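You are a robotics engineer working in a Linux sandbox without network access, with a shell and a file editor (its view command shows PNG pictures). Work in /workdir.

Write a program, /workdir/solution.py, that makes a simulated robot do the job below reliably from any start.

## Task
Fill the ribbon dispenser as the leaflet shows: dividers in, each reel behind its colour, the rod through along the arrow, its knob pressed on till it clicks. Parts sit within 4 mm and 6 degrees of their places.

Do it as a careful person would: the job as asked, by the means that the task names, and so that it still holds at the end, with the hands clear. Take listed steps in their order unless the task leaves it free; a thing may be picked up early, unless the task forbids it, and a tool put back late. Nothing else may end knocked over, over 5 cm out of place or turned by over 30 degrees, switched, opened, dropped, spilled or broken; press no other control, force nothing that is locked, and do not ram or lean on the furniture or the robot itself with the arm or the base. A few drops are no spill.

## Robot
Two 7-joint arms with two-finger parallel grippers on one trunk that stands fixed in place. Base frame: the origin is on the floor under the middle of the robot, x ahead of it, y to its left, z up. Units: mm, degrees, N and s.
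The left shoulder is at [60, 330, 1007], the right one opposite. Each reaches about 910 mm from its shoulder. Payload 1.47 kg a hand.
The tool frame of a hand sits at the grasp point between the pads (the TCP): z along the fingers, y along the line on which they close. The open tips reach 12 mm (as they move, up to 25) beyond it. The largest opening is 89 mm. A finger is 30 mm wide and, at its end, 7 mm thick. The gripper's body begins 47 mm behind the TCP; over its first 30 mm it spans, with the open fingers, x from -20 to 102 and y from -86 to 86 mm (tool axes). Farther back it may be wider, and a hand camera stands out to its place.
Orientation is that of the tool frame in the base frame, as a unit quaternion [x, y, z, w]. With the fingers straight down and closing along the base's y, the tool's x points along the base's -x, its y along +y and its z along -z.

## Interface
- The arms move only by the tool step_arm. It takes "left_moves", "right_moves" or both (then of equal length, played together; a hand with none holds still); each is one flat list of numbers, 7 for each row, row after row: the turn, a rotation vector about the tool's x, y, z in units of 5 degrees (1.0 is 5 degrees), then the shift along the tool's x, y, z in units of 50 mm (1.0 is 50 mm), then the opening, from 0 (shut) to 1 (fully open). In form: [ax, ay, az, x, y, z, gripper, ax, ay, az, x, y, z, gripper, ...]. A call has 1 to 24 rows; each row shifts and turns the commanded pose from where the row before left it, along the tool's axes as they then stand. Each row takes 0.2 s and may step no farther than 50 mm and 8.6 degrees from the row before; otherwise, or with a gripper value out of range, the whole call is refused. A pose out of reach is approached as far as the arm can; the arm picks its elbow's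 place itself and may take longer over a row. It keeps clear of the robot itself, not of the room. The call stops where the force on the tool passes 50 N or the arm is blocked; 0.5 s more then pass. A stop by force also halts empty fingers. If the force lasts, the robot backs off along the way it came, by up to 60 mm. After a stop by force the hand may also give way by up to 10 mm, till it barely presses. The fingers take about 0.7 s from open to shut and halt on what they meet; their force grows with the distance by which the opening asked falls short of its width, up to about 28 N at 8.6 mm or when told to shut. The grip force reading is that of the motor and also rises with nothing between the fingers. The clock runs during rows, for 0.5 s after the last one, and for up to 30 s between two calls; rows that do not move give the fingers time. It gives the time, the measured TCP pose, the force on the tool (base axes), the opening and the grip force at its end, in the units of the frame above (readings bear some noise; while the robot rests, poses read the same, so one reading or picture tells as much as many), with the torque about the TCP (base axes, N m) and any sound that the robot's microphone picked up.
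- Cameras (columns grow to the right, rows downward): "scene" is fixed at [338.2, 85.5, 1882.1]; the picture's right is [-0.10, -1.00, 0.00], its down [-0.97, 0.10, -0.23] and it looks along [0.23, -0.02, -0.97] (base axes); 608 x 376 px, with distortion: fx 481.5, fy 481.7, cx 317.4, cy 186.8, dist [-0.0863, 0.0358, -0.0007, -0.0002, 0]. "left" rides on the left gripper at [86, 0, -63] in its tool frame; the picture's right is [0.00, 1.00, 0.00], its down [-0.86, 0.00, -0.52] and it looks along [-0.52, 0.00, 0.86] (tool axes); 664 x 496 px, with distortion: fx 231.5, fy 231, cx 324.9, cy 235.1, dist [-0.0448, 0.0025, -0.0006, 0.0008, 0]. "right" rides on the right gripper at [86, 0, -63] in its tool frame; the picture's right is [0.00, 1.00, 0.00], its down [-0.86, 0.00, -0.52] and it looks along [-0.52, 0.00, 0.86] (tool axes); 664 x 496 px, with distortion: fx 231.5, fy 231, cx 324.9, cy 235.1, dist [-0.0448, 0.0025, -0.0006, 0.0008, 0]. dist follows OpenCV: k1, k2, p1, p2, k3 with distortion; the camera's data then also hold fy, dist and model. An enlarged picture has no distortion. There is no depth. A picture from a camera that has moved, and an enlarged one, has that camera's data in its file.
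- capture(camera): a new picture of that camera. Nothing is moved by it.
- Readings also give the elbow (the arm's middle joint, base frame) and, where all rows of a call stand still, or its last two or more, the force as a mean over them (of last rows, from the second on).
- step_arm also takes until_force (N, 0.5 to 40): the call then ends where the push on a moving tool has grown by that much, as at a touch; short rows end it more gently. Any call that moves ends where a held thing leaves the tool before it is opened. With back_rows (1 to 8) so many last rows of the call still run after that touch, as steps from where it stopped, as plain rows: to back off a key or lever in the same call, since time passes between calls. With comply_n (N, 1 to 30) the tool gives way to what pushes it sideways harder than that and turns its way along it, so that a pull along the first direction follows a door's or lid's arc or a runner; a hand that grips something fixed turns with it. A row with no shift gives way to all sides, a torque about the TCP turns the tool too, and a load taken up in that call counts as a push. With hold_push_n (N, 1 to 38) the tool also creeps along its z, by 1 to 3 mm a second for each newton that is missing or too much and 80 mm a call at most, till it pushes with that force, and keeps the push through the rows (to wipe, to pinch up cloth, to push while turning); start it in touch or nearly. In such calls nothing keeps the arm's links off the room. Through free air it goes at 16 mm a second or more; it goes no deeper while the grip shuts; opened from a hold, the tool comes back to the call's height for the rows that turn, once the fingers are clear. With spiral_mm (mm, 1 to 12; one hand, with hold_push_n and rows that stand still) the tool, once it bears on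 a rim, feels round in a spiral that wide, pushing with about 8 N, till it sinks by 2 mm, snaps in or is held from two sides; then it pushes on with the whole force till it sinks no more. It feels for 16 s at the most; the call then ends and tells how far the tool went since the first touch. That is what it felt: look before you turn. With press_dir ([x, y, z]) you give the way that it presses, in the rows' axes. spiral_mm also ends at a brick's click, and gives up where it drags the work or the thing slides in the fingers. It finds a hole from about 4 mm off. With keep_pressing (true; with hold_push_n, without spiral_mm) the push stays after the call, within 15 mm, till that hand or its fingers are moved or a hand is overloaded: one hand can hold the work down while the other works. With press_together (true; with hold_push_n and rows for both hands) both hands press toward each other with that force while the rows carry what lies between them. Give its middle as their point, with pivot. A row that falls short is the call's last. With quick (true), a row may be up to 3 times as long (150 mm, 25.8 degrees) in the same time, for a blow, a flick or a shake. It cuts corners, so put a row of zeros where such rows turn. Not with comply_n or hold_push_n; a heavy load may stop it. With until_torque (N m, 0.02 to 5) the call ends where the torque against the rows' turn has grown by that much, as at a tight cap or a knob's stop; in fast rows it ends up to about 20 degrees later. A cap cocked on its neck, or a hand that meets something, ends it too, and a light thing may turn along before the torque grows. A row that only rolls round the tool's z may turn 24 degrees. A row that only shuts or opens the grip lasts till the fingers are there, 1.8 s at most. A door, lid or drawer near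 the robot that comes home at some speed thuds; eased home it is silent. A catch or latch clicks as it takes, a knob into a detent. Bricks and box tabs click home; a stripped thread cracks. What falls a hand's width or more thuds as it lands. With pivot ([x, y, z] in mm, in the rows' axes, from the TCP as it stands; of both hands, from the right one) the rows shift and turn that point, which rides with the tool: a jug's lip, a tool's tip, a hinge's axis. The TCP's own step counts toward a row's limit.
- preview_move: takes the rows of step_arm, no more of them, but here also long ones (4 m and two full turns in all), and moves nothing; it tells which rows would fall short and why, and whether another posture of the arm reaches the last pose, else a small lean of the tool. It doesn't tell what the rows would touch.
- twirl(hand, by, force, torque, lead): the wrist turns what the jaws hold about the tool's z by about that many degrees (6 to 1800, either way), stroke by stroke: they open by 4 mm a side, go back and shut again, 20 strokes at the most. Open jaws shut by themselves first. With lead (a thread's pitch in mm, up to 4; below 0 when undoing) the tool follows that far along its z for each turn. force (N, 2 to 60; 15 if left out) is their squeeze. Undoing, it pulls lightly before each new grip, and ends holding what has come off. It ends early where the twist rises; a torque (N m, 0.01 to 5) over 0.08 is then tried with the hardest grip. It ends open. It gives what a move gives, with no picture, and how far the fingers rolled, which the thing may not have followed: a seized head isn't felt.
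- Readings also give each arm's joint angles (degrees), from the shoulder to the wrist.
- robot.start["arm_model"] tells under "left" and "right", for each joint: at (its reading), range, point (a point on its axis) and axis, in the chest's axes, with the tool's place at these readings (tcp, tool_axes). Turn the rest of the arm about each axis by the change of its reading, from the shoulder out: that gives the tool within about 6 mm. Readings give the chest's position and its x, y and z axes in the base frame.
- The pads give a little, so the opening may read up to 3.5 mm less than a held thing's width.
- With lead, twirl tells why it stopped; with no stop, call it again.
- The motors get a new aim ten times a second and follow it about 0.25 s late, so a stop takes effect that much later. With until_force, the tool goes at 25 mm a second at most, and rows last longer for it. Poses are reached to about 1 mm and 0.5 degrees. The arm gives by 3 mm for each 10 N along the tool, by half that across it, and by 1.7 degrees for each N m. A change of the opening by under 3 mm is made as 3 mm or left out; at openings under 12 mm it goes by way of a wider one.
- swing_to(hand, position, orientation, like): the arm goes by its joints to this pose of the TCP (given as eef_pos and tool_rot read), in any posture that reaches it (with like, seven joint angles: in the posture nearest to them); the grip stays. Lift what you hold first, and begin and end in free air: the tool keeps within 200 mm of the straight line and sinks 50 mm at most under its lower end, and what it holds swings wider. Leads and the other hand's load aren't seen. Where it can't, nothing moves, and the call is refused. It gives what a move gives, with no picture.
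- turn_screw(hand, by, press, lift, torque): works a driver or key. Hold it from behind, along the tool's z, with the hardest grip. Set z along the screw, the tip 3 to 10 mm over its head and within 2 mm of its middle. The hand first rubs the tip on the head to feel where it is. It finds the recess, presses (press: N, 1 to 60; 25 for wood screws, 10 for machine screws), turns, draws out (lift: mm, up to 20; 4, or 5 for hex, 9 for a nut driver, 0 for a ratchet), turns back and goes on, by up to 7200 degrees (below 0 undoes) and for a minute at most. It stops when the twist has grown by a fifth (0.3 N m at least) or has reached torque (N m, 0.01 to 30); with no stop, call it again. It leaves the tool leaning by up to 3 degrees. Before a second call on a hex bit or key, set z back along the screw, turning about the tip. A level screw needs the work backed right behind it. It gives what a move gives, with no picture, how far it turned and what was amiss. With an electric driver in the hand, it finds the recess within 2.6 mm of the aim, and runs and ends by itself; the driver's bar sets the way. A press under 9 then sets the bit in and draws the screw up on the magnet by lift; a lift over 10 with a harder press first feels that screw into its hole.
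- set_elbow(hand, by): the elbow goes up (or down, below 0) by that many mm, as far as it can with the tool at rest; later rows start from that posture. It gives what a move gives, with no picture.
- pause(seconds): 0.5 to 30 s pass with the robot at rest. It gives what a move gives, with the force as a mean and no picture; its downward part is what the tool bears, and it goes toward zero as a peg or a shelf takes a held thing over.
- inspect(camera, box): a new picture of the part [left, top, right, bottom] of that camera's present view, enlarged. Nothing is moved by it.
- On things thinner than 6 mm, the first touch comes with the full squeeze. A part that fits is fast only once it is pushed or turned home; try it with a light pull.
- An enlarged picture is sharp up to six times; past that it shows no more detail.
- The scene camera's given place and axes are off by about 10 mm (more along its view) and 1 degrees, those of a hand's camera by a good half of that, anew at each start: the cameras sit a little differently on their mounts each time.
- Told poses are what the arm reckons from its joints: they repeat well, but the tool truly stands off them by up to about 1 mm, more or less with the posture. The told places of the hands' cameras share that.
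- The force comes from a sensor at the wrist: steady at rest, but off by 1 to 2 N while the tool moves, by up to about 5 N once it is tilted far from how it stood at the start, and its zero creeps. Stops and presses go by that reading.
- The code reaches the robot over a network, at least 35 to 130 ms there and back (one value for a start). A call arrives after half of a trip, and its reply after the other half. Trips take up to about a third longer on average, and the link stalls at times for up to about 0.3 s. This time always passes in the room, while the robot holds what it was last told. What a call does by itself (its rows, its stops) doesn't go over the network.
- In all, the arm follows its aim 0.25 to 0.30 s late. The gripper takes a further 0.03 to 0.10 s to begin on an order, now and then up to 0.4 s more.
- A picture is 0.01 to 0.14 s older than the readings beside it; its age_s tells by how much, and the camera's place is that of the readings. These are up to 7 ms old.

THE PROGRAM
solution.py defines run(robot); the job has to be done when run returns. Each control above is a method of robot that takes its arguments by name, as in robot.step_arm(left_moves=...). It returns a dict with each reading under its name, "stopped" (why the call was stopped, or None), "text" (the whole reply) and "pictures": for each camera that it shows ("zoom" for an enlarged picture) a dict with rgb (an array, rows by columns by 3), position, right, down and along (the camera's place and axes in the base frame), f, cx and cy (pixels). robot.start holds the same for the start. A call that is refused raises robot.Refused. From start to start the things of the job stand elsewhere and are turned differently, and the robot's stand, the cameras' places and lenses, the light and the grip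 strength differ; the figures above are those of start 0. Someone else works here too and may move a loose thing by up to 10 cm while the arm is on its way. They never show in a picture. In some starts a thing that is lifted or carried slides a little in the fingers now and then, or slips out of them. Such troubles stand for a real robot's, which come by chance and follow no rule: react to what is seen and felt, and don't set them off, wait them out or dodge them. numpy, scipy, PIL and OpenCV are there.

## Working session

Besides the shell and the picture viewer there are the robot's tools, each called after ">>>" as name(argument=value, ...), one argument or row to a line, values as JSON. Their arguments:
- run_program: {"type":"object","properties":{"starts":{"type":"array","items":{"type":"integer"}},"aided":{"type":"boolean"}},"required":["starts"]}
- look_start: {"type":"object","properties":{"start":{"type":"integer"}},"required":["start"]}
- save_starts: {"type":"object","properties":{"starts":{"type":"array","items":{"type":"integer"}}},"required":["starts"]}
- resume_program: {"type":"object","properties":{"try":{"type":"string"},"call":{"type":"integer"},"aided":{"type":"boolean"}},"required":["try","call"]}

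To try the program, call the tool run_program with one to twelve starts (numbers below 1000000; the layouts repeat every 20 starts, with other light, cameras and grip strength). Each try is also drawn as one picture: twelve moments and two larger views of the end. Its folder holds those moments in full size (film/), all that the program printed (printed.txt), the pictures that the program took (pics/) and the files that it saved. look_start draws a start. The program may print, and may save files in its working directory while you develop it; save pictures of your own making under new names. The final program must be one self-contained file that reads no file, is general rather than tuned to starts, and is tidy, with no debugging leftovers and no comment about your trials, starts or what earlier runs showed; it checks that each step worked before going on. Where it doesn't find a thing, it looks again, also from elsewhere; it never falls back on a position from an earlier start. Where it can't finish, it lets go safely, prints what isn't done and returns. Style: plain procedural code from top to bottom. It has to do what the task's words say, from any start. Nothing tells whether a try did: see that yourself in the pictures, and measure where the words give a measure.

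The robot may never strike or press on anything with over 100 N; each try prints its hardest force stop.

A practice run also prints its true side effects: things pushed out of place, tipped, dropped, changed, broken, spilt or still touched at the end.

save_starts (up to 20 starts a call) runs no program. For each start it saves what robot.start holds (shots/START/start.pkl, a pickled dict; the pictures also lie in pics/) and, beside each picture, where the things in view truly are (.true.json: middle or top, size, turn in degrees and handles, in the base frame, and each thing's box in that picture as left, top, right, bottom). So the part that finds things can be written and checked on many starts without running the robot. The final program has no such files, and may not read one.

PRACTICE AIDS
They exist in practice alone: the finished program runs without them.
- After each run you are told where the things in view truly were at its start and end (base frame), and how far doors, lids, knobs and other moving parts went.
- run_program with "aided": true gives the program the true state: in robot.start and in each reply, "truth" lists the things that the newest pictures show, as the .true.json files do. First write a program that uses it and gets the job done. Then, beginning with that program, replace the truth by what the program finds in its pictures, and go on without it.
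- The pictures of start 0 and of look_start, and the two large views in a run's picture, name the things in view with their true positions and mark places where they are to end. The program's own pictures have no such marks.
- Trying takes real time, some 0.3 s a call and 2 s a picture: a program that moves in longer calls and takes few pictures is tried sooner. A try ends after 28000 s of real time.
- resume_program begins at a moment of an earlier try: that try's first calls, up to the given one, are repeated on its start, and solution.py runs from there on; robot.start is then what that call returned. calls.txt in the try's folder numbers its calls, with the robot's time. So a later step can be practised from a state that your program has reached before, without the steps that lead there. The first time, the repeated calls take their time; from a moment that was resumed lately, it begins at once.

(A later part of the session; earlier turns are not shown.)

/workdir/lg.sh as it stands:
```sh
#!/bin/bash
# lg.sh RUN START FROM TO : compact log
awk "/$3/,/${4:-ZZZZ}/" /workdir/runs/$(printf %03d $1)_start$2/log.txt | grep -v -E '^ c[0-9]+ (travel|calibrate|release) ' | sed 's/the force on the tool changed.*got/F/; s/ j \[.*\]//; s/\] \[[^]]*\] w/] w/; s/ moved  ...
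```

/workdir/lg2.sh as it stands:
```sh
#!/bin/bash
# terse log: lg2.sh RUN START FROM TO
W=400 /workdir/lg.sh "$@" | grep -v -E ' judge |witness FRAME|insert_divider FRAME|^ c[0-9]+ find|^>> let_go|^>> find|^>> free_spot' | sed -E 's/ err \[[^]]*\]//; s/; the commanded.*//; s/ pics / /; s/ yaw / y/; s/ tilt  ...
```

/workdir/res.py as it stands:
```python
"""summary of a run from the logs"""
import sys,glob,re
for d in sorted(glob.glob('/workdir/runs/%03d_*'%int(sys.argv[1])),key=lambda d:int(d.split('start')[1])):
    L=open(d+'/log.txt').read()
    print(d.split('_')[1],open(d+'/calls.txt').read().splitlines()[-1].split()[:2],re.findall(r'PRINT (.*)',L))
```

```bash
cd /workdir && cat src/e_hand.py
```

```text
# ---------------------------------------------------------------- taking, carrying and putting down

def snags(m, opening, heights):
    """How many points of the hand would be among things of these heights; the table, leaflet and wall count most."""
    points = apply(m, outposts(opening))
    x, y, z = (points - (0, 0, STATE["table"])).T
    fixed = (z < -2) | (y > STATE["wall"]) | (x > STATE["back"] + 10 + z / 4)
    return 100 * fixed.sum() + ((z < heights[cells(points)] - 2) & (x > STATE["front"] + 20)).sum()


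def spun(part, at):
    """The poses about its own axis in which a part looks the same as at this one."""
    if part["kind"] == "divider":
        return [at]
    level = at @ pose(turn=(-np.degrees(np.arctan2(at[2, 1], at[2, 2])), 0, 0))
    return [level @ pose(turn=(spin, 0, 0)) for spin in range(0, 360, 20)]


def strikes(m, width):
    """How often the hand would meet the frame, or what sits in it, in shutting on that width at this pose."""
    tips = np.vstack([apply(m, outposts(width + spare)) for spare in (1, 7, 13)])
    hand = bulk(round(width) + 13, True)
    return sum(overlaps(shape, at, tips, 0.3) + overlaps(hand, m, apply(at, shape["edges"][:, :3]), -1.5)
               for shape, at in assembly()) if over_frame(tips, 30).any() else 0


def cost_of(hand, m, width, heights):
    """How awkward a tool pose is for taking something: what the hand may meet, its lean, and earlier failures."""
    lean = lean_of(-m[:3, 2])
    if max(stretch(hand, m), stretch(hand, shifted(m, (0, 0, 70)))) > 630 or abs(m[2, 1]) > 0.7 or lean > 66:
        return 1000
    failed = failures(m) + failures(shifted(m, (0, 0, 65)))
    fixed, loose = divmod(snags(m, width + 14, heights), 100)
    cost = 100 * fixed + min(loose * (0.7 + 1.3 * (lean > 25) + 3 * setbacks(m)), 60) + lean ** 2 / 150 + 20 * failed
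    return cost + 60 * min(strikes(m, width), 2)


def working_grips(part, at):
    """The grips with which a part can go straight into the frame; a reel in there is gripped amid its bay."""
    seat = STATE["frame"] @ part["seat"]
    x, y, _ = apply(inv(STATE["frame"]), at[:3, 3])
    between = part["kind"] == "reel" and abs(x) < HALF and abs(y) < 8 and abs(at[2, 0]) < 0.1
    aside = STATE["frame"][:3, 0] * (min(BAYS, key=lambda bay: abs(bay - x)) - x) * between
    ways = spun(part, at) + ([] if part["entry"] else spun(part, at @ ABOUT))
    return [(norm(turn_of(inv(seat) @ m)) / 20, part["hand"], m, inv(m) @ shifted(m @ part["grip"], aside),
             part["width"], None) for m in ways if m[2, 2] > 0.8]


def aloft(part, at):
    """The same pose clear of the things on the table; a divider is gripped so deep that it may come to hang lower."""
    clear = 90 if part["kind"] == "divider" else 72
    return shifted(at, (0, 0, max(0, STATE["table"] + clear - lowest(part["shape"], at))))


def free_spot(hand, part, held, rest, start):
    """A pose on the bare mat, tilted like rest, to which this hand can bring the part, and where its own hand can
    take it again, upright or so as to stand it up."""
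    heights = np.where(over_frame(GRID, 8), 66, cv2.dilate(STATE["heights"], np.ones((3, 3), np.uint8)) * 1.1)
    space = cv2.distanceTransform(np.uint8((heights < 1) & ~in_line(30)), cv2.DIST_L2, 3)[::4, ::4] * CELL
    spots, space = GRID[::4, ::4][space > part["across"] / 2 + 12], space[space > part["across"] / 2 + 12]
    rest = shifted(rest, (0, 0, STATE["table"] - lowest(part["shape"], rest)))
    first = heading_of(start @ inv(held)) - heading_of(rest @ inv(held))
    turns = [pose(turn=(0, 0, first + yaw)) @ rest for yaw in sorted(range(-180, 180, 30), key=abs)]
    far = np.maximum(np.linalg.norm(spots - (60, SIDE[part["hand"]] * 330), axis=1) - 560, 0)
    far += np.maximum(spots[:, 1] - STATE["wall"] + 180, 0)
    order = np.argsort(np.linalg.norm(spots - start[:2, 3], axis=1) - 4 * np.minimum(space, 70) + 2 * far)
    for (x, y), turn in product(spots[order[:250]], turns):
        at = shifted(turn, (x, y, 0))
        later = at @ part["grip"] if at[2, 2] > 0.9 else aimed(at[:3, 3] + (0, 0, 24), bearing(-at[:3, 2]), 35)
        holds = ((hand, at @ inv(held)), (part["hand"], later))
        if all(max(stretch(h, m), stretch(h, shifted(m, (0, 0, 70)))) < 622 for h, m in holds):
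            if all(not snags(m, part["across"] + 14, heights) and reaches(h, m) for h, m in holds):
                if crossing(hand, *(aloft(part, end) @ inv(held) for end in (start, at))):
                    return at
    return None


def off_ground(part, at, grip, width, clear):
    """The grip, raised as far as it takes for the finger tips to be that much above the part's lowest point."""
    tips = apply(at @ grip, [(x, y * width / 2, tip_reach(width)) for x in (-14, 14) for y in (-1, 1)])
    return inv(at) @ shifted(at @ grip, (0, 0, max(0, lowest(part["shape"], at) + clear - tips[:, 2].min())))


def passing_grips(part, at):
    """The grips with which a part can be stood on the mat, or else be laid there in a handier way."""
    grips = [(15, m, part["grip"], part["width"], pose()) for m in spun(part, at) if m[2, 2] > 0.8 and part["rests"]]
    on_mat = lowest(part["shape"], at) < STATE["table"] + 3 and not over_frame(at[:3, 3], 25)
    for m, (middle, width, depth), flip in product(spun(part, at), part["pinches"], (pose(), ABOUT)):
        for pitch in range(0, 360, 15) if abs((m @ middle)[2, 1]) < 0.7 else ():
            grip = middle @ flip @ grasp((0, 0, 0), 0, pitch, width) @ pose((0, 0, depth))
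            for rest in (pose(turn=turn) for turn in part["rests"]):
                lean = lean_of(-(rest @ grip)[:3, 2])
                if max(lean, lean_of(-(m @ grip)[:3, 2])) < 66 and abs((rest @ grip)[2, 1]) < 0.1:
                    cost = 20 + lean ** 2 / 300 + (rest[2, 2] < 0.9) * (35 + 40 * on_mat)
                    grips.append((cost, m, off_ground(part, rest, off_ground(part, m, grip, width, -0.4), width, 1),
                                  width, rest))
    return [(cost + 3 * (hand != part["hand"]), hand, *way) for cost, *way in grips for hand in HANDS]


def rough_grips(part, at):
    """Grips from straight above across any bit of the part, for when no other fits; shutting may turn or shove it."""
    points, grips = apply(at, part["shape"]["edges"][:, :3]), []
    levels = np.arange(points[:, 2].min() + 0.5, points[:, 2].max() - 2, 5) if part["rests"] else ()
    for heading, aside, z in product(range(0, 360, 15), (0, -10, 10, -20, 20), levels):
        m = aimed((*at[:2, 3], z), heading) @ pose((aside, 0, 0))
        local = apply(inv(m), points)
        local = local[(abs(local[:, 0]) < 15) & (local[:, 2] < -1.5)]
        if len(local) > 15 and np.ptp(local[:, 1]) < 76:
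            first, last = (local[k * local[:, 1] > (k * local[:, 1]).max() - 1].mean(0) for k in (-1, 1))
            width, skew = np.ptp(local[:, 1]), 1 - unit(last - first)[1]
            grip = inv(at) @ m @ pose((0, (first + last)[1] / 2, -tip_reach(width)))
            cost = 70 - 15 * setbacks(at) + 150 * skew + norm(apply(m, (first + last) / 2) - at[:3, 3])
            grips += [(cost, hand, at, grip, width, pose(turn=turn_of(at))) for hand in HANDS]
    return grips


def nudge(at):
    """Press the shut fingers on a divider that lies tightly in the frame, and drag it to where there is room."""
    x = apply(inv(STATE["frame"]), at[:3, 3])[0]
    walls = [-HALF + 6, HALF - 6] + [p["seat"][0, 3] for p in STATE["seated"].values() if p["kind"] == "divider"]
    wall = min(walls, key=lambda w: abs(w - x))
    away = np.sign(x - wall)
    start = STATE["frame"] @ grasp((wall + away * max(abs(x - wall), 19), 0, -26), 90, 0, 0)
    hand = min(HANDS, key=lambda h: stretch(h, start))
    park(OTHER[hand])
    travel(hand, shifted(start, (0, 0, 55)), 0)
    move(hand, start, step=8, until_force=3)
    move(hand, shifted(aim(hand), 20 * away * STATE["frame"][:3, 0]), step=2, hold_push_n=3)
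    move(hand, shifted(aim(hand), (0, 0, 70)), step=15, rest=0)
    overview(hand)


def pick(part, at, grips):
    """Take the part by the best of these grips, and set it on the mat unless that is its working grip.
    A divider in the frame that only awkward grips fit is nudged instead."""
    known = (np.linalg.norm(GRID - at[:2, 3], axis=2) < part["across"] / 2 + 4) | over_frame(GRID, 0)
    heights = np.where(known, 0, STATE["heights"])
    grips = sorted(((cost + cost_of(hand, m @ grip, width, heights), hand, m, grip, width, rest)
                    for cost, hand, m, grip, width, rest in grips), key=lambda g: g[0])
    no_room = []
    for cost, hand, m, grip, width, rest in grips:
        if part["kind"] == "divider" and over_frame(at[:3, 3], -10) and cost > 65 + 30 * part["nudges"]:
            part["nudges"] += 1
            return nudge(at)
        way = None if rest is None else (hand, width, *(rest @ grip)[2, :3].round(1))
        if cost > 180 or way in no_room or not reaches(hand, m @ grip):
            continue
        spot = None if rest is None else free_spot(hand, part, inv(grip), rest, m)
        if rest is None or spot is not None:
            park(OTHER[hand])
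            take(hand, part, m, grip, width, exact=rest is None)
            return None if spot is None else put_down(hand, spot)
        no_room.append(way)
    raise RuntimeError(f"the {part['name']} lies where no hand can take it")


def take(hand, part, at, grip, width, exact):
    """Look at the part from close by, go down beside it by feel, shut the fingers and check what they hold.
    Where they shut on a little more than its width, they have its cradle too, and take it higher up."""
    opening, closing = width + (24 if width < 10 else 13), (at @ grip)[:3, 1]
    up = unit((0, 0, 1) - closing * closing[2])
    travel(hand, shifted(at @ grip, 65 * up), min(opening + 20, 89))
    STATE["failed"].append(at @ grip)
    idle = reading(hand, "ft_force")[2]
    at, share = review(look(hand, part["shape"], at, 20), part, at)
    if share < (0.45 if exact else 0.35):
        raise RuntimeError(f"the {part['name']} is not where it was")
    goal = at @ grip
    go(hand, shifted(goal, 40 * up), opening=opening, rest=1)
    move(hand, goal, step=8, until_force=4)
    if tool(hand)[2, 3] - goal[2, 3] > 3.5:
        x, y, z = apply(inv(tool(hand)) @ at, part["shape"]["edges"][:, :3]).T
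        between = y[(abs(x) < 15) & (z < tip_reach(width) - 3)]
        if exact or not len(between) or np.ptp(between) < width - 2:
            raise RuntimeError(f"the fingers met something beside the {part['name']}")
        move(hand, shifted(aim(hand), up * (0.5 + max(tip_reach(width) - tip_reach(opening), 0))), rest=1)
    if 0.5 < jaws(hand, 0) - width < 3.5:
        jaws(hand, opening)
        move(hand, shifted(aim(hand), 2 * up))
        jaws(hand, 0)
    if reading(hand, "gripper_width") < 2.5 or (exact and not -2.5 < reading(hand, "gripper_width") - width < 1.2):
        raise RuntimeError(f"the fingers did not shut on the {part['name']}")
    held = inv(tool(hand)) @ at
    held[:3, :3], held[1, 3] = inv(grip)[:3, :3], inv(grip)[1, 3]
    STATE["held"][hand] = (part, held)
    STATE["failed"].pop()
    lift(hand, idle)


def fetch(part):
    """End with the part in its own hand, in the grip that it needs."""
    for _ in range(5):
        at = find(part)
        at = face_hole(part, at) if part["kind"] == "knob" else at
        pick(part, at, working_grips(part, at) + passing_grips(part, at) + rough_grips(part, at))
        if part["hand"] in STATE["held"]:
            return
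    raise RuntimeError(f"the {part['name']} does not lie so that it can be put in")


def steer(hand, *poses, **options):
    """Move the held part through these poses. True if it got there."""
    part, held = STATE["held"][hand]
    width = reading(hand, "gripper_width")
    there = move(hand, *(at @ inv(held) for at in poses), **options)
    part["near"] = (tool(hand) @ held)[:2, 3]
    if reading(hand, "gripper_width") < max(width - 2.5, 2) and jaws(hand, 0) < 2:
        del STATE["held"][hand]
        raise RuntimeError(f"the {part['name']} slipped out")
    return there


def carry(hand, at):
    """Bring the held part to above this pose, slowly. What is threaded is first drawn back along the rod's line.
    In a long turn the elbow drifts sideways, so it is set up again on the way."""
    part, held = STATE["held"][hand]
    seat = STATE["frame"] @ part["seat"]
    x, y, z = apply(inv(seat), (aim(hand) @ held)[:3, 3])
    if part["entry"] and abs(y) < 12 and abs(z) < 30 and -0.5 < x / part["entry"] < 1:
        steer(hand, shifted(aim(hand) @ held, seat[:3, 0] * (part["entry"] - x)), step=8)
    way = crossing(hand, *(aloft(part, m) @ inv(held) for m in (aim(hand) @ held, at)))
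    if not way:
        raise RuntimeError(f"the {hand} arm has no way to bring the {part['name']} there")
    for first in range(0, len(way), 9):
        if first and abs(reading(hand, "joint angles")[2]) > 6 and posture(hand, aim(hand)) is not None:
            swing(hand, aim(hand))
        leg = way[first:first + 9]
        steer(hand, *(m @ held for m in leg), step=16)
        if norm((leg[-1] - tool(hand))[:3, 3]) > 8:
            raise RuntimeError(f"the {part['name']} did not get to its place")


def lift(hand, idle):
    """Lift what was just taken. The parts weigh little: if the hand bears more, it sets everything back."""
    (part, held), taken = STATE["held"][hand], aim(hand)
    carry(hand, taken @ held)
    if idle - reading(hand, "ft_force")[2] > 1.5:
        steer(hand, taken @ held, step=8, until_force=5)
        release(hand)
        STATE["failed"].append(taken)
        raise RuntimeError(f"something heavy came up with the {part['name']}")


def regard(hand, views=(), needed=True):
    """Measure how the part sits in the fingers now: it may have slid between the pads, and a long one turned."""
    part, held = STATE["held"][hand]
    now, closing = tool(hand), abs(held[1, :3])
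    if part["kind"] != "divider" or not views:
        views = [*views, look(hand, part["shape"], now @ held, 12)]
    down = now[:3, :3].T @ (0, 0, -1)
    turns = {"rod": (0, -2.5, 2.5, -5, 5, -7.5, 7.5, -10, 10), "divider": (0, -10, 10)}.get(part["kind"], (0,))
    tries = [now @ pose(down * slide + (0, 0, 12), (0, turn, 0)) @ pose((0, 0, -12)) @ held
             for slide in (0, 4) for turn in turns]
    freedom = (*3.2 - 3 * closing, *0.25 + 4 * closing * (len(turns) > 1))
    sights = [(view, part["shape"]) for view in views]
    at, share = best_fit(sights, tries, freedom, part["colour"], assembly(part["name"]))
    if share > 0.35:
        STATE["held"][hand] = (part, inv(now) @ at)
    elif needed:
        raise RuntimeError(f"the {part['name']} does not sit in the fingers as it should")


def release(hand, spare=12):
    STATE["held"].pop(hand, None)
    jaws(hand, min(reading(hand, "gripper_width") + spare, 89))
    move(hand, shifted(aim(hand), (0, 0, 70)), step=15, rest=0)


def put_down(hand, spot):
    """Lower the held part on to the spot by feel, and let go."""
    carry(hand, spot)
    if STATE["held"][hand][0]["kind"] != "divider" or reading(hand, "gripper_width") > 10:
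        regard(hand, needed=False)
    if steer(hand, shifted(spot, (0, 0, 20)), step=10, until_force=4, rest=0):
        steer(hand, shifted(spot, (0, 0, -3)), step=3, until_force=2.5)
    release(hand)


def let_go(trouble=None):
    """Put down whatever is held, free the fingers and take the hands away."""
    if trouble:
        print(f"Trouble: {trouble}.")
    for hand in sorted(HANDS, key=lambda h: h in STATE["held"]):
        if hand in STATE["held"] and STATE["held"][hand][0].get("rests"):
            part, held = STATE["held"][hand]
            at = aim(hand) @ held
            rest = max((pose(turn=turn) for turn in part["rests"]), key=lambda m: m[2, :3] @ at[2, :3])
            spot = free_spot(hand, part, held, rest, at)
            try:
                if spot is not None:
                    put_down(hand, spot)
            except RuntimeError as trouble:
                print(f"Trouble: {trouble}.")
        if hand in STATE["held"]:
            move(hand, shifted(aim(hand), (0, 0, STATE["table"] - aim(hand)[2, 3])), step=5, until_force=3)
        if aim(hand)[2, 3] < STATE["table"] + 160:
            release(hand)
        park(hand)
```

```bash
cd /workdir && cat src/f_steps.py src/z_run.py
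```

```text
# ---------------------------------------------------------------- the steps of the job

def find_frame():
    """Search for the frame; its x stays at the end that it was nearer to."""
    part = new_part("frame", "frame", 0, STATE["frame"][1, 3])
    at = find(part)
    at = at if at[:3, 0] @ STATE["frame"][:3, 0] > 0 else at @ ABOUT
    STATE["frame"], STATE["seated"]["frame"] = pose(at[:3, 3], (0, 0, bearing(at[:3, 0]))), part


def workplace():
    """Where the frame is filled: between the trays, arrow to the right, its line passing beside the rod's forks."""
    survey()
    band = abs(GRID[:, 0, 0] - STATE["front"] - 190) < 110
    beside = ~over_frame(GRID[band], 15)
    covered = (beside & (STATE["heights"][band] > 1)).sum(0) > 0.6 * beside.sum(0)
    trays = GRID[0, binary_opening(covered, np.ones(15)), 1]
    middles = ((trays[1:] + trays[:-1]) / 2)[np.diff(trays) > 2 * HALF]
    if not len(middles):
        raise RuntimeError("there is no room between the trays")
    middle = min(middles, key=lambda y: abs(y - STATE["frame"][1, 3]))
    places = [pose((STATE["forks"] + x, middle + y, STATE["table"] + AXIS), (0, 0, -90))
              for x in (50, -55) for y in (0, -10, 10)]
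    ends = [(KINDS[kind], pose((x, 0, 50))) for kind, x in (("divider", SLOTS[-1]), ("reel", BAYS[0]))]
    return min(places, key=lambda at: max(605, *(stretch(kind["hand"], at @ end @ kind["grip"]) for kind, end in ends)))


def move_frame():
    """Grip the frame across, lift it just over the trays' rims, bring it to its workplace and turn it there."""
    goal = STATE["workplace"] = workplace()
    frame, part = STATE["frame"], STATE["seated"]["frame"]
    choices = [(hand, grasp((x, 0, -24), heading, 0, 74)) for x in (0, -25, 25, -50, 50, -75, 75)
               for hand in HANDS for heading in (0, 180)]
    for hand, grip in sorted(choices, key=lambda c: abs(c[1][0, 3]) + stretch(c[0], frame @ c[1]) / 20):
        first, last = twist(hand, frame @ grip), twist(hand, goal @ grip)
        if abs(last - first) < 215 and abs(first) < 170 and all(reaches(hand, m @ grip) for m in (frame, goal)):
            break
    else:
        raise RuntimeError("no hand reaches the frame")
    park(OTHER[hand])
    travel(hand, shifted(frame @ grip, (0, 0, 130)), 89)
    locate_frame(hand)
    frame = STATE["frame"]
    go(hand, shifted(frame @ grip, (0, 0, 50)), rest=1)
    if not move(hand, frame @ grip, step=10, until_force=5) or abs(jaws(hand, 0) - 74) > 3:
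        raise RuntimeError("the fingers did not shut on the frame")
    STATE["held"][hand] = (part, inv(grip))
    way = (frame, shifted(frame, (*(goal - frame)[:2, 3], 0)), shifted(goal, (0, 0, (frame - goal)[2, 3])))
    steer(hand, *(shifted(m, (0, 0, 19)) for m in way), step=16)
    steer(hand, shifted(goal, (0, 0, -1)), step=4, until_force=4)
    frame = tool(hand) @ inv(grip)
    STATE["frame"] = pose(frame[:3, 3], (0, 0, bearing(frame[:3, 0])))
    release(hand, 15)


def prepare():
    """Find the rod's forks and the frame, and read its label. Gives the colours along the arrow."""
    survey()
    STATE["forks"] = find(new_part("rod", "rod", 0, 250))[0, 3]
    find_frame()
    if STATE["frame"][0, 1] < 0:
        STATE["frame"] = STATE["frame"] @ ABOUT
    label = read_label()
    if label is None:
        STATE["frame"] = STATE["frame"] @ ABOUT
        move_frame()
        label = read_label()
    if label is None:
        raise RuntimeError("the label can't be read")
    colours, arrow = label
    STATE["table"], STATE["workplace"][2, 3] = STATE["frame"][2, 3] - AXIS, STATE["frame"][2, 3]
    if arrow < 0:
        STATE["frame"] = STATE["frame"] @ ABOUT
    return colours[::int(arrow)]


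def overview(hand):
    """See the whole frame from this hand's side; search for it if it is gone, and bring it back to its place."""
    for _ in range(5):
        try:
            off = inv(STATE["workplace"]) @ STATE["frame"]
            if (abs(off[:3, 3]) > (30, 12, 4)).any() or abs(bearing(off[:3, 0])) > 4:
                move_frame()
            park(OTHER[hand])
            travel(hand, viewpoint(STATE["frame"][:3, 3], -90 * SIDE[hand], 25, 270, 18), 89)
            before, view = STATE["frame"], locate_frame(hand)
            if norm((STATE["frame"] - before)[:3, 3]) < 8:
                return view
        except RuntimeError as trouble:
            let_go(trouble)
            find_frame()
    raise RuntimeError("the frame does not stay in its place")


def check(hand, parts):
    """Look at the frame. A part counts as seated once it sits true in its place, and until it is plainly off it.
    A divider or the knob also has to have been felt to go home."""
    view = overview(hand)
    for part in parts:
        seat = STATE["frame"] @ part["seat"]
        at, share = fit([(view, part["shape"])], seat, part["play"], part["colour"], COARSE[1:], assembly(part["name"]))
        off = inv(seat) @ at
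        if share > 0.45 and norm(off[:2, 3]) < 3.2 and abs(off[2, 3]) < 3.5 and off[0, 0] > np.cos(np.radians(5.5)):
            if part["kind"] in ("reel", "rod") or part.get("home"):
                STATE["seated"][part["name"]] = part
        elif (share < 0.38 or share > 0.6 and norm(off[:2, 3]) > 4) and not STATE["threaded"]:
            STATE["seated"].pop(part["name"], None)
            part["home"] = False


def insert_divider(part):
    """The left hand lowers it into its slot while the right one watches how it sits in the fingers."""
    fetch(part)
    carry("left", STATE["frame"] @ part["seat"])
    locate_frame("left")
    carry("left", STATE["frame"] @ part["seat"])
    travel("right", viewpoint(apply(STATE["frame"] @ part["seat"], (0, 0, 20)), 90, 50, 230), 89)
    for shifts in ((0, 0.7, -0.7), (0, 1.2, -1.2)):
        steer("left", STATE["frame"] @ part["seat"] @ pose((0, 0, 28)), step=10, until_force=3)
        views = [locate_frame("left"), look("left", DIVIDER, STATE["frame"] @ part["seat"], 25)]
        STATE["frame"] = fit_frame(views, FINE)[0]
        regard("left", witness("right", DIVIDER, tool("left") @ STATE["held"]["left"][1])[1:])
        seat = STATE["frame"] @ part["seat"]
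        for x in shifts:
            steer("left", seat @ pose((x, 0, 20)), step=5, rest=1, until_force=5)
            steer("left", seat @ pose((x, 0, -1)), step=3, until_force=3)
            if (inv(seat) @ tool("left") @ STATE["held"]["left"][1])[2, 3] < 2.8:
                part["home"] = True
                return release("left", 16)
    raise RuntimeError(f"the {part['name']} does not go into its slot")


def insert_reel(part):
    """The right hand sets it between the dividers, where the fingers have only a little room."""
    fetch(part)
    carry("right", STATE["frame"] @ part["seat"])
    at, share = fit_frame([look("right", FRAME, STATE["frame"])])
    if share < 0.45 or abs((inv(STATE["frame"]) @ at)[1, 3]) > 3:
        raise RuntimeError("the frame is not where it was")
    seat = STATE["frame"] @ part["seat"]
    for height in (50, 34):
        go("right", seat @ pose((0, 0, height)) @ part["grip"], step=8, until_force=4)
    regard("right")
    slid = (part["grip"] @ STATE["held"]["right"][1])[:3, 3]
    for x in slid[0] - np.clip(slid[0], -1, 1) + np.array([0, 1, -1, 2, -2]):
        steer("right", seat @ pose((x, 0, 32)), step=5, rest=1, until_force=8)
        steer("right", seat @ pose((x, 0, -1)), step=4, until_force=3)
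        if (inv(seat) @ tool("right") @ STATE["held"]["right"][1])[2, 3] < 5:
            return release("right", 11)
    raise RuntimeError(f"the {part['name']} does not go down between the dividers")


def rod_line(depth):
    """The rod's pose with its tip so far into the frame."""
    return STATE["frame"] @ pose((depth - HALF - ROD_LENGTH, 0, 0))


def clear_line(knob):
    """Lay the knob aside if it lies where the rod and the hand on it have to pass."""
    for _ in range(3):
        at = find(knob)
        x, y, _ = apply(inv(STATE["frame"]), at[:3, 3])
        if abs(y) > 42 or not -HALF - ROD_LENGTH - 80 < x < 0:
            return
        pick(knob, at, passing_grips(knob, face_hole(knob, at)))
    raise RuntimeError("the knob stays in the rod's way")


def start_rod(part):
    """The left hand threads the rod most of the way; the right one watches its tip, then that the frame stays put."""
    fetch(part)
    carry("left", rod_line(-25))
    for heights in ((35, 0), (0,), (0,), (0,)):
        for height in heights:
            if not steer("left", shifted(rod_line(-25), (0, 0, height)), step=8, until_force=3):
                raise RuntimeError("the rod met something before the frame")
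            views, tip = [], apply(rod_line(-25), (ROD_LENGTH, 0, height))
            for heading, slope in ((65, 15), (50, 45)):
                places = [viewpoint(tip, heading + turn, slope, 240) for turn in (0, 6, 12, 18)]
                travel("right", max(places, key=lambda m: reaches("right", m)), 89)
                views += witness("right", REEL, pose(tip))
            regard("left", views)
        travel("right", viewpoint(STATE["frame"][:3, 3], 90, 35, 290, 18))
        line, first = rod_line(0), watch_frame(STATE["frame"])
        seen, offset = first, STATE["frame"] @ inv(first)
        steer("left", line @ pose((-6, 0, 0)), step=8)
        for depth in (12, 50, 90, 130, 170, 205):
            there = steer("left", line @ pose((depth, 0, 0)), step=8, until_force=5)
            before, seen = seen, watch_frame(seen)
            if not there or norm((seen - before)[:3, 3]) > 7:
                break
        STATE["frame"] = offset @ seen
        if (inv(rod_line(0)) @ tool("left") @ STATE["held"]["left"][1])[0, 3] > 150:
            STATE["threaded"] = True
            return release("left", 16)
        steer("left", rod_line(-25), step=10)
        STATE["frame"] = offset @ watch_frame(seen)
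    raise RuntimeError("the rod does not go through")


def watch_frame(before):
    """The frame as the right camera sees it now; the rod may have pushed or pulled it along."""
    _, at, share = sight_frame("right", before, 40)
    return at if share > 0.5 else before


def behind_head(depth):
    """The tool pose at which the shut left fingers just touch the rod's head."""
    return rod_line(depth) @ grasp((-18 - 15, 0, -9), 180, 0, 0)


def insert_rod(part):
    """Thread the rod, then push it home with shut fingers, so that it finds the last hole by itself."""
    if not STATE["threaded"]:
        clear_line(part["knob"])
        start_rod(part)
        overview("left")
    travel("left", shifted(behind_head(135), (0, 0, 50)), 0)
    go("left", behind_head(135), step=10, until_force=4)
    move("left", behind_head(ROD_LENGTH + 0.5), step=8, until_force=6)
    move("left", shifted(aim("left"), (0, 10, 0)), shifted(aim("left"), (0, 10, 70)), step=15)


def press_knob(part):
    """The right hand presses the knob on till it snaps, against the left one behind the rod's head."""
    fetch(part)
    carry("right", STATE["frame"] @ part["seat"] @ pose((24, 0, 0)))
    travel("left", shifted(behind_head(ROD_LENGTH - 8), (0, 0, 50)), 0)
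    go("left", behind_head(ROD_LENGTH - 8), behind_head(ROD_LENGTH), step=8)
    steer("right", STATE["frame"] @ part["seat"] @ pose((24, 0, 0)), step=8, until_force=3)
    for _ in range(3):
        locate_frame("right")
        regard("right")
        seat, STATE["heard"] = STATE["frame"] @ part["seat"], ""
        idle = reading("right", "ft_force")[1]
        steer("right", seat @ pose((18, 0, 0)), step=5, rest=1)
        for gap in range(3, -30, -3):
            steer("right", seat @ pose((gap, 0, 0)), step=2, until_force=25)
            if "snap" in STATE["heard"] or abs(reading("right", "ft_force")[1] - idle) > 26:
                break
        if "snap" in STATE["heard"]:
            part["home"] = True
            move("left", behind_head(ROD_LENGTH - 25), step=4)
            travelled = (inv(seat) @ tool("right") @ STATE["held"]["right"][1])[0, 3]
            STATE["frame"] = STATE["frame"] @ pose((travelled, 0, 0))
            return release("right", 16)
        steer("right", seat @ pose((24, 0, 0)), step=5)
        steer("right", seat @ pose((24, 0, 0)))
    raise RuntimeError("the knob does not click")


def begin(robot):
    STATE.clear()
    STATE.update(robot=robot, reading=dict(robot.start), heard="", table=740.0, front=380, seated={}, held={},
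                 failed=[], threaded=False, frame=pose((500, 0, 776), (0, 0, -90)), workplace=pose(),
                 heights=np.full(GRID.shape[:2], 62.0), opening={hand: 1.0 for hand in HANDS},
                 mount={hand: MOUNT for hand in HANDS}, white={hand: np.ones(3, np.float32) for hand in HANDS})
    STATE["aim"] = {hand: tool(hand) for hand in HANDS}


def persist(step, *arguments):
    """Do a step; after a trouble, let go and begin it anew."""
    for _ in range(6):
        try:
            return step(*arguments)
        except RuntimeError as trouble:
            let_go(trouble)
    raise RuntimeError("too many troubles")


def install(part, parts):
    """Put the part in, and look whether it and those before it sit in their places; in doubt, from both sides."""
    steps = {"divider": insert_divider, "reel": insert_reel, "rod": insert_rod, "knob": press_knob}
    hands = [part["hand"]]
    try:
        steps[part["kind"]](part)
        hands.append(OTHER[part["hand"]])
    except RuntimeError as trouble:
        let_go(trouble)
    for hand in hands:
        persist(check, hand, parts)
        if part["name"] in STATE["seated"]:
            break


def run(robot):
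    begin(robot)
    parts, tries = [], []
    try:
        for hand in HANDS:
            park(OTHER[hand])
            persist(calibrate, hand)
        colours = persist(prepare)
        persist(overview, "left")
        left, right = STATE["workplace"][1, 3] + (260, -270)
        parts += [new_part(f"divider {n}", "divider", x, left) for n, x in enumerate(SLOTS[::-1], 1)]
        parts += [new_part(f"{colour} reel", "reel", x, right, colour=colour) for colour, x in zip(colours, BAYS)]
        knob = new_part("knob", "knob", HALF + 10.5, left)
        parts += [new_part("rod", "rod", -HALF, left, knob=knob), knob]
        while missing := [index for index, part in enumerate(parts) if part["name"] not in STATE["seated"]]:
            tries.append(missing[0])
            if tries.count(missing[0]) > 8:
                raise RuntimeError(f"the {parts[missing[0]]['name']} does not go into its place")
            install(parts[missing[0]], parts[:max(tries) + 1])
        print("The dispenser is filled.")
    except RuntimeError as trouble:
        undone = [part["name"] for part in parts if part["name"] not in STATE["seated"]] or ["everything"]
        print(f"Stopped: {trouble}. Not done: {', '.join(undone)}.")
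    try:
        let_go()
    except RuntimeError as trouble:
        print(f"The hands are not clear: {trouble}.")
```

```bash
cd /workdir && python3 res.py 28; W=150 ./lg2.sh 28 120 'insert_divider divider 4' | head -150
```

```text
start120 ['639', '1134.4'] ['Trouble: the divider 2 slipped out.', 'Trouble: the fingers did not shut on the divider 2.', 'Trouble: the fingers did not shut on the divider 5.', 'Trouble: the divider 5 slipped out.', 'Trouble: the divider 4 is not where it was.', 'Trouble: the divider 4 is not where it was.', 'Trouble: the divider 4 is not where it was.', 'Trouble: the divider 4 slipped out.', 'Trouble: the fingers did not shut on the divider 4.', 'Trouble: the fingers did not shut on the divider 4.', 'Trouble: something heavy came up with the divider 4.', 'Stopped: the divider 4 does not go into its place. Not done: divider 4, divider 5, blue reel, yellow reel, red reel, green reel, purple reel, orange reel, rod, knob.']
start122 ['646', '1093.8'] ['Trouble: something heavy came up with the divider 4.', 'Trouble: the fingers did not shut on the knob.', 'The dispenser is filled.']
start123 ['587', '971.9'] ['The dispenser is filled.']
start124 ['570', '949.2'] ['The dispenser is filled.']
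start125 ['543', '917.5'] ['The dispenser is filled.']
start126 ['548', '937.2'] ['The dispenser is filled.']
start127 ['594', '955.5'] ['The dispenser is filled.']
start128 ['587', '955.9'] ['Trouble: swing_to was refused: it found no way there; nothing moved.', 'The dispenser is filled.']
>> insert_divider divider 4
 fit60 recognise DIV [256] q1.02 [686.7 425.5 769.9|-0 -0 89.7] vs [-0.3 0.5 -1.1] y-90 t0
 fit61 recognise DIV [256, 258] q0.99 [686.5 425.3 770.4|0 0.1 89.8] vs [-0.5 0.3 -0.6] y-90 t0
<< find [686.5 425.3 770.4|0 0.1 89.8]
>> take left divider 4
 fit62 review DIV [261] q0.74 [687.1 424.8 771|-0 -0.3 -91.1] vs [ 0.1 -0.2 0. ] y-90 t0
 c262 take l: [680.7 424.4 827.2] h-1 w 28.1 F [-0.3, 0.1, -0.1] 
 c263 take l: [680.8 424.7 787.6] h-1 w 28.1 F [-0.1, 0.3, 0.2] 
 c264 take l: [680.8 424.8 787.7] h-1 w 4.1 F [0.2, 0.6, 0.4] 
 c265 carry l: [681. 424.5 872. ] h-1 w 4.1 F [-0.2, -0.4, -0.1] 
 c267 carry l: [532.6 67.6 872.2] h-0 w 4.1 F [-0.1, 0, -0.1] 
 TRUE 268 divider [538, 67, 848] -90 2 was [539. 28. 853.]
 c269 carry l: [533.1 67.6 872.5] h-0 w 4.1 F [-0.5, 0.5, -0.1] 
 c272 insert_divider l: [533. 67.4 820.9] h-0 w 4.1 F [-0.4, -0.1, 0] 
 TRUE 273 divider [539, 67, 797] -90 2 was [539. 29. 801.]
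 fit68 regard DIV [276] q1.00 [538.8 67.2 799|-1.9 0.1 -90.1] vs [-0.3 0.2 -1. ] y-90 t2
 c277 insert_divider l: [533.3 67.9 817.4] h-0 w 4.1 F [-0.3, 0, 0] 
 ! call 278 stopped in row 10 (left hand): F []
 c278 insert_divider l: [532.7 67.6 797.3] h-0 w 4.1 F [-0.6, -0.1, 0.6] STOP
>> check left
 TRUE 287 divider [539, 67, 773] -90 0 was [539. 67. 797.]
<< check 4 0.72/0.5 0.82/3.1 0.77/0.4 0.74/0.4
>> insert_divider divider 5
 fit70 recognise DIV [291] q0.62 [520.3 94.5 784.8|-26.4 15.8 0.2] vs [-19.4 26.2 9.2] y-90 t0
 fit71 recognise DIV [291, 293] q0.59 [519.3 98.2 778.8|-121.3 21.2 2] vs [-19. 28.7 7.3] y-90 t0
 fit72 recognise DIV [297] q0.56 [532 290.8 765.9|108.8 -6.9 94.4] vs [ -9.8 223.4 -6.1] y-90 t0
 fit73 recognise DIV [297, 299] q0.30 [542.1 278.4 787.8|79.5 33.2 -3.7] vs [ 3. 214.3 14.3] y-90 t0
 fit74 recognise DIV [303] q0.48 [590.2 272.9 785.4|90.7 4.5 -0.6] vs [ 51.3 208.8 12.5] y-90 t0
 fit75 recognise DIV [303, 305] q0.40 [590.2 269.1 761.7|0 -0.1 -8.8] vs [ 51.2 202.1 -14.3] y-90 t0
 fit76 recognise DIV [309] q0.69 [691.1 288.1 776.1|78.2 19.1 88.2] vs [149.1 221. 2.5] y-90 t0
 fit77 recognise DIV [309, 311] q0.36 [689.9 286.9 770.6|82.2 19.3 88.6] vs [147.9 219.9 -2.7] y-90 t0
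 fit78 recognise DIV [318] q0.18 [571.4 121.7 775.1|-0 0.1 -7.8] vs [32.4 54.7 -0.9] y-90 t0
 fit79 recognise DIV [319] q0.68 [542.4 11.3 786.6|-90.7 28.9 90] vs [ 6.4 -17.7 13.6] y-90 t0
 fit80 recognise DIV [319, 321] q0.59 [544.9 13.4 790.4|-83.2 28.9 90] vs [ 8.9 -15.8 17.1] y-90 t0
 fit81 recognise DIV [325] q0.79 [518 108.2 779.3|-11.5 21.3 -2] vs [-22.1 40.6 3.5] y-90 t0
 fit82 recognise DIV [325, 327] q0.25 [520.1 105.1 758.3|69.5 90 -110.6] vs [-15.9 38. -14.7] y-90 t0
 fit83 recognise DIV [331] q0.83 [543.8 37.4 783.1|-0.1 -0 92.9] vs [4.8 8.4 7.1] y-90 t0
 fit84 recognise DIV [331, 333] q0.61 [543.8 45.2 784.8|-82.1 23.9 90] vs [ 7.8 16. 11.4] y-90 t0
 fit85 recognise DIV [340] q0.45 [590.3 285.3 763.3|0.1 -0 -5.1] vs [ 51.3 218.3 -12.7] y-90 t0
 fit86 recognise DIV [341] q0.45 [535.6 286.4 775.1|51.9 21.4 -20.9] vs [ -3.2 221.8 0.4] y-90 t0
 fit87 recognise DIV [341, 343] q0.32 [551.4 297.2 761.9|-0 -0 117.5] vs [ 12.4 230.2 -14.1] y-90 t0
 fit88 recognise DIV [347] q0.52 [590.6 284.3 777.3|10.2 -0.8 -5.9] vs [ 51.7 217.8 1.4] y-90 t0
 fit89 recognise DIV [347, 349] q0.27 [591.9 297 788.6|0 -0.1 -5] vs [ 52.9 230. 12.6] y-90 t0
 fit90 recognise DIV [353] q0.73 [689.2 255.7 769.6|84.6 42.1 89.4] vs [147.2 188.5 -3.6] y-90 t0
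 fit91 recognise DIV [353, 355] q0.41 [677.5 263.5 772.8|0 -0 89.7] vs [138.5 196.5 -3.2] y-90 t0
 fit92 recognise DIV [362] q0.65 [548.7 28.3 815|0.3 -80.8 -0.4] vs [12.7 -0.7 41.5] y-90 t0
 fit93 recognise DIV [362, 364] q0.55 [523.3 34.2 793|4.2 20.3 -0.1] vs [-16.7 5.4 17.2] y-90 t0
 fit94 recognise DIV [368] q0.62 [548.5 10.1 814.7|-78.9 26.9 95.8] vs [ 12.5 -18.8 41.2] y-90 t0
 fit95 recognise DIV [368, 370] q0.56 [548.6 10.3 814.7|-79.9 36.8 93.9] vs [ 12.6 -18.8 41.3] y-90 t0
 fit96 recognise DIV [374] q0.59 [544.6 -31.6 769.2|-12.9 50.3 -91.4] vs [ 5. 17.7 -5.6] y-90 t0
 fit97 recognise DIV [374, 376] q0.68 [543.4 -33.3 767.3|64.2 89.9 -25.9] vs [ 4.4 16.7 -5.7] y-90 t0
<< find [543.4 -33.3 767.3|64.2 89.9 -25.9]
<< free_spot [660 92 741.7|-179.9 90 0]
>> take left divider 5
 fit98 review DIV [379] q0.72 [543.1 -35.3 770.7|91.4 89.9 1.1] vs [ 4.1 14.7 -2.3] y-90 t0
 c380 take l: [542.8 -29.4 829.3] h-90 w 74.8 F [-0.1, -0.1, -0.2] 
 c381 take l: [542.9 -29. 789. ] h-90 w 74.8 F [-0.3, 0.2, 0.4] 
 c382 take l: [543. -28.9 788.9] h-90 w 0 F [-0.2, 0.3, 0.3] 
PRINT Trouble: the fingers did not shut on the divider 5.
>> check left
 TRUE 390 dispenser frame [534, 29, 768] -92 0 was [539. 29. 768.]
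 TRUE 390 divider [535, 68, 773] -92 0 was [539. 67. 773.]
 TRUE 390 divider [534, 30, 773] -92 0 was [539. 29. 773.]
 TRUE 390 divider [533, -9, 773] -92 0 was [539. -9. 773.]
 TRUE 390 divider [532, -46, 773] -92 0 was [539. -46. 773.]
<< check 4 0.75/0.7 0.79/3.1 0.75/0.4 0.74/0.4 0.26/3
>> insert_divider divider 5
 fit100 recognise DIV [394] q0.57 [540.2 -23.4 777|96.3 89.8 -175.8] vs [ 7.1 -17.4 4. ] y-92 t0
 fit101 recognise DIV [394, 396] q0.49 [530.1 -46 764.4|-77.8 -90 -104.2] vs [-4.9 0.1 -8.6] y-92 t0
 fit102 recognise DIV [400] q0.62 [550.3 33.1 812|153.9 -74.5 25.6] vs [13.4 3.2 39.8] y-92 t0
 fit103 recognise DIV [400, 402] q0.57 [540.2 9.8 792.9|-80.4 34 89.1] vs [10.2 18.4 19.5] y-92 t0
 fit104 recognise DIV [406] q0.59 [544.5 32.7 814.1|-2.9 -70.8 1] vs [13.3 2.6 40.1] y-92 t0
 fit105 recognise DIV [406, 408] q0.69 [520.1 76.4 791.6|-4.7 20.8 -2.1] vs [-16. 8.2 15.8] y-92 t0
<< find [520.1 76.4 791.6|-4.7 20.8 -2.1]
<< free_spot [644 108 766.8|-4.7 20.8 -62.1]
>> take left divider 5
 fit106 review DIV [411] q0.62 [523.5 71.9 792.2|-2.7 21.6 1.1] vs [-12.6 3.8 16.4] y-92 t0
 fit107 review DIV [411, 406, 408] q0.42 [518.9 75.2 788.7|-5.4 20.8 -2.1] vs [-17.1 6.9 12.9] y-92 t0
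 c412 take l: [518.9 75.1 851.7] h0 w 73.9 F [-0.2, -0.2, 0.2] 
 c413 take l: [519. 75.2 811.6] h0 w 73.9 F [-0.7, 0.3, 0.2] 
 c414 take l: [519. 75. 811.9] h0 w 4.1 F [0.2, -0.4, 0.8] 
 c415 carry l: [519.3 74.7 879.9] h0 w 4.1 F [-0.2, 0.2, 0] 
>> put_down left
 c416 carry l: [643.5 107.7 880.3] h-60 w 4.1 F [-0.4, 0.3, 0.1] 
 c417 put_down l: [643.4 107.8 809.5] h-60 w 4.1 F [-0.2, 0.2, 0.1] 
 ! call 418 stopped in row 5 (left hand): F []
 c418 put_down l: [644.1 107.6 802.1] h-60 w 4.1 F [0.2, -0.2, 0.6] STOP
 TRUE 424 dispenser frame [536, 36, 768] -90 0 was [534. 29. 768.]
 TRUE 424 divider [638, 85, 742] -150 90 was [539. 67. 773.]
 TRUE 424 divider [536, 38, 773] -90 4 was [534. 30. 773.]
 TRUE 424 divider [535, -2, 773] -90 0 was [533. -9. 773.]
 TRUE 424 divider [536, -40, 773] -90 0 was [539. -46. 773.]
 fit108 recognise DIV [425] q0.53 [538.2 15.7 772.7|75 90 -104.8] vs [ 6.2 17.7 -0.3] y-90 t0
 fit109 recognise DIV [425, 427] q0.58 [540 14.9 782.8|-81.3 26.6 90.2] vs [ 7.9 16.8 9.4] y-90 t0
 fit110 recognise DIV [431] q1.10 [635.5 83.9 741.8|59.8 89.7 -90.3] vs [ 0.1 0.4 -0.2] y-150 t90
 fit111 recognise DIV [431, 433] q0.97 [635.5 84.2 743.1|-155.5 89.1 54.3] vs [0.1 0.7 1.2] y-150 t90
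<< find [635.5 84.2 743.1|-155.5 89.1 54.3]
<< free_spot None
<< free_spot None
<< free_spot [644 -20 742.1|-155.5 89.1 24.3]
>> take left divider 5
 fit112 review DIV [436] q1.00 [635.7 84.4 741.9|-156.8 89.4 53] vs [ 0.3 0.9 -0. ] y-150 t90
 c437 take l: [627.1 79.9 800.2] h30 w 74.8 F [-0.5, 0.1, 0.3] 
 c438 take l: [627. 79.9 759.6] h30 w 74.8 F [-0.6, 0, 0.1] 
 c439 take l: [627.2 79.1 760.6] h30 w 62.1 F [-0.4, 0.1, 2.7] 
 c440 carry l: [627.5 78.8 850. ] h30 w 62.1 F [-0.1, -0.2, 0.3] 
>> put_down left
 ! call 441 stopped in row 5 (left hand): the held thing left the tool
 c441 carry l: [630. 34.7 850.1] h17 w 0 F [-0.1, 0.1, 0.2] STOP
 c442 carry l: [630.2 34.6 850.1] h17 w 0 F [-0.4, 0, 0.3] 
PRINT Trouble: the divider 5 slipped out.
>> check left
 TRUE 449 divider [650, 67, 742] -143 90 was [638. 85. 742.]
<< check 3 0.66/0.1 0.81/2.9 0.71/1.9 0.20/1.1 0.26/2.4
>> insert_divider divider 4
 fit114 recognise DIV [453] q0.75 [518.4 36.5 787.8|22.2 16.3 -0] vs [-18.4 -0.3 12.1] y-90 t4
 fit115 recognise DIV [453, 455] q0.56 [519.2 46.7 790.1|0.4 21.1 0.2] vs [-17.9 8.8 14.3] y-90 t4
 fit116 recognise DIV [459] q0.67 [523.6 74.9 804.4|15.8 17 0.1] vs [-13.2 37.7 28.6] y-90 t4
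 fit117 recognise DIV [459, 461] q0.55 [514.1 77.7 776.2|6.8 16.2 0.4] vs [-22.7 40. 0.3] y-90 t4
 fit118 recognise DIV [465] q0.61 [543.6 -28.3 774.2|1.8 28.4 90.5] vs [ 7.6 10.3 -1.4] y-90 t0
 fit119 recognise DIV [465, 467] q0.59 [545.5 -26.3 779.3|97.8 28.6 91.8] vs [ 6.5 13.8 6.7] y-90 t0
 fit120 recognise DIV [471] q0.94 [520.8 115.3 796.2|-10.5 20.6 0.1] vs [-16.2 76.8 20.5] y-90 t4
 fit121 recognise DIV [471, 473] q0.69 [516.3 116.7 783.4|6.5 21.1 0.1] vs [-20.8 79. 7.6] y-90 t4
<< find [516.3 116.7 783.4|6.5 21.1 0.1]
>> take left divider 4
 fit122 review DIV [476] q0.40 [516.5 116.9 783.7|-6.3 -21.4 -179.9] vs [-20.6 79.2 7.9] y-90 t4
 fit123 review DIV [476, 471, 473] q0.54 [516.6 114.2 784|-7.7 -21.3 -179.8] vs [-20.5 76.6 8.3] y-90 t4
PRINT Trouble: the divider 4 is not where it was.
>> check left
<< check 3 0.80/0.2 0.78/2.9 0.64/1.8 0.15/0.2 0.26/3
>> insert_divider divider 4
 fit125 recognise DIV [487] q0.72 [515.6 44.1 779.6|-6.7 16.4 0.9] vs [-21.2 5.7 3.8] y-90 t4
 fit126 recognise DIV [487, 489] q0.71 [537.8 17 762.8|31 -90 59.4] vs [ 1.7 -18. -10.2] y-90 t4
<< find [537.8 17 762.8|31 -90 59.4]
<< free_spot [644 -36 741.7|31 -90 -30.6]
>> take left divider 4
 fit127 review DIV [492] q0.33 [538.5 17.7 763.2|64.5 -90 25.9] vs [ 2.5 -17.3 -9.8] y-90 t4
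PRINT Trouble: the divider 4 is not where it was.
>> check left
<< check 3 0.77/0.1 0.81/2.8 0.66/1.8 0.12/0.2 0.25/3.1
>> insert_divider divider 4
 fit129 recognise DIV [503] q0.78 [520 38.1 792.4|15.1 16.4 -0.2] vs [-16.8 0.9 16.7] y-90 t4
 fit130 recognise DIV [503, 505] q0.59 [517.4 37.4 784.7|6.6 16.1 0.1] vs [-19.4 -0.3 8.8] y-90 t4
 fit131 recognise DIV [509] q0.74 [527.6 31.8 815.2|44.5 17.3 0] vs [-9. -4.1 40.1] y-90 t4
 fit132 recognise DIV [509, 511] q0.64 [541.2 -30.4 784.7|-0.1 0 95.5] vs [5.2 9.6 8.7] y-90 t0
<< find [541.2 -30.4 784.7|-0.1 0 95.5]
<< free_spot [644 -36 765.8|-0.1 0 -54.5]
>> take left divider 4
 fit133 review DIV [514] q0.33 [540.7 -29.7 785|-0.1 0 95.3] vs [ 4.7 10.3 9. ] y-90 t0
PRINT Trouble: the divider 4 is not where it was.
```

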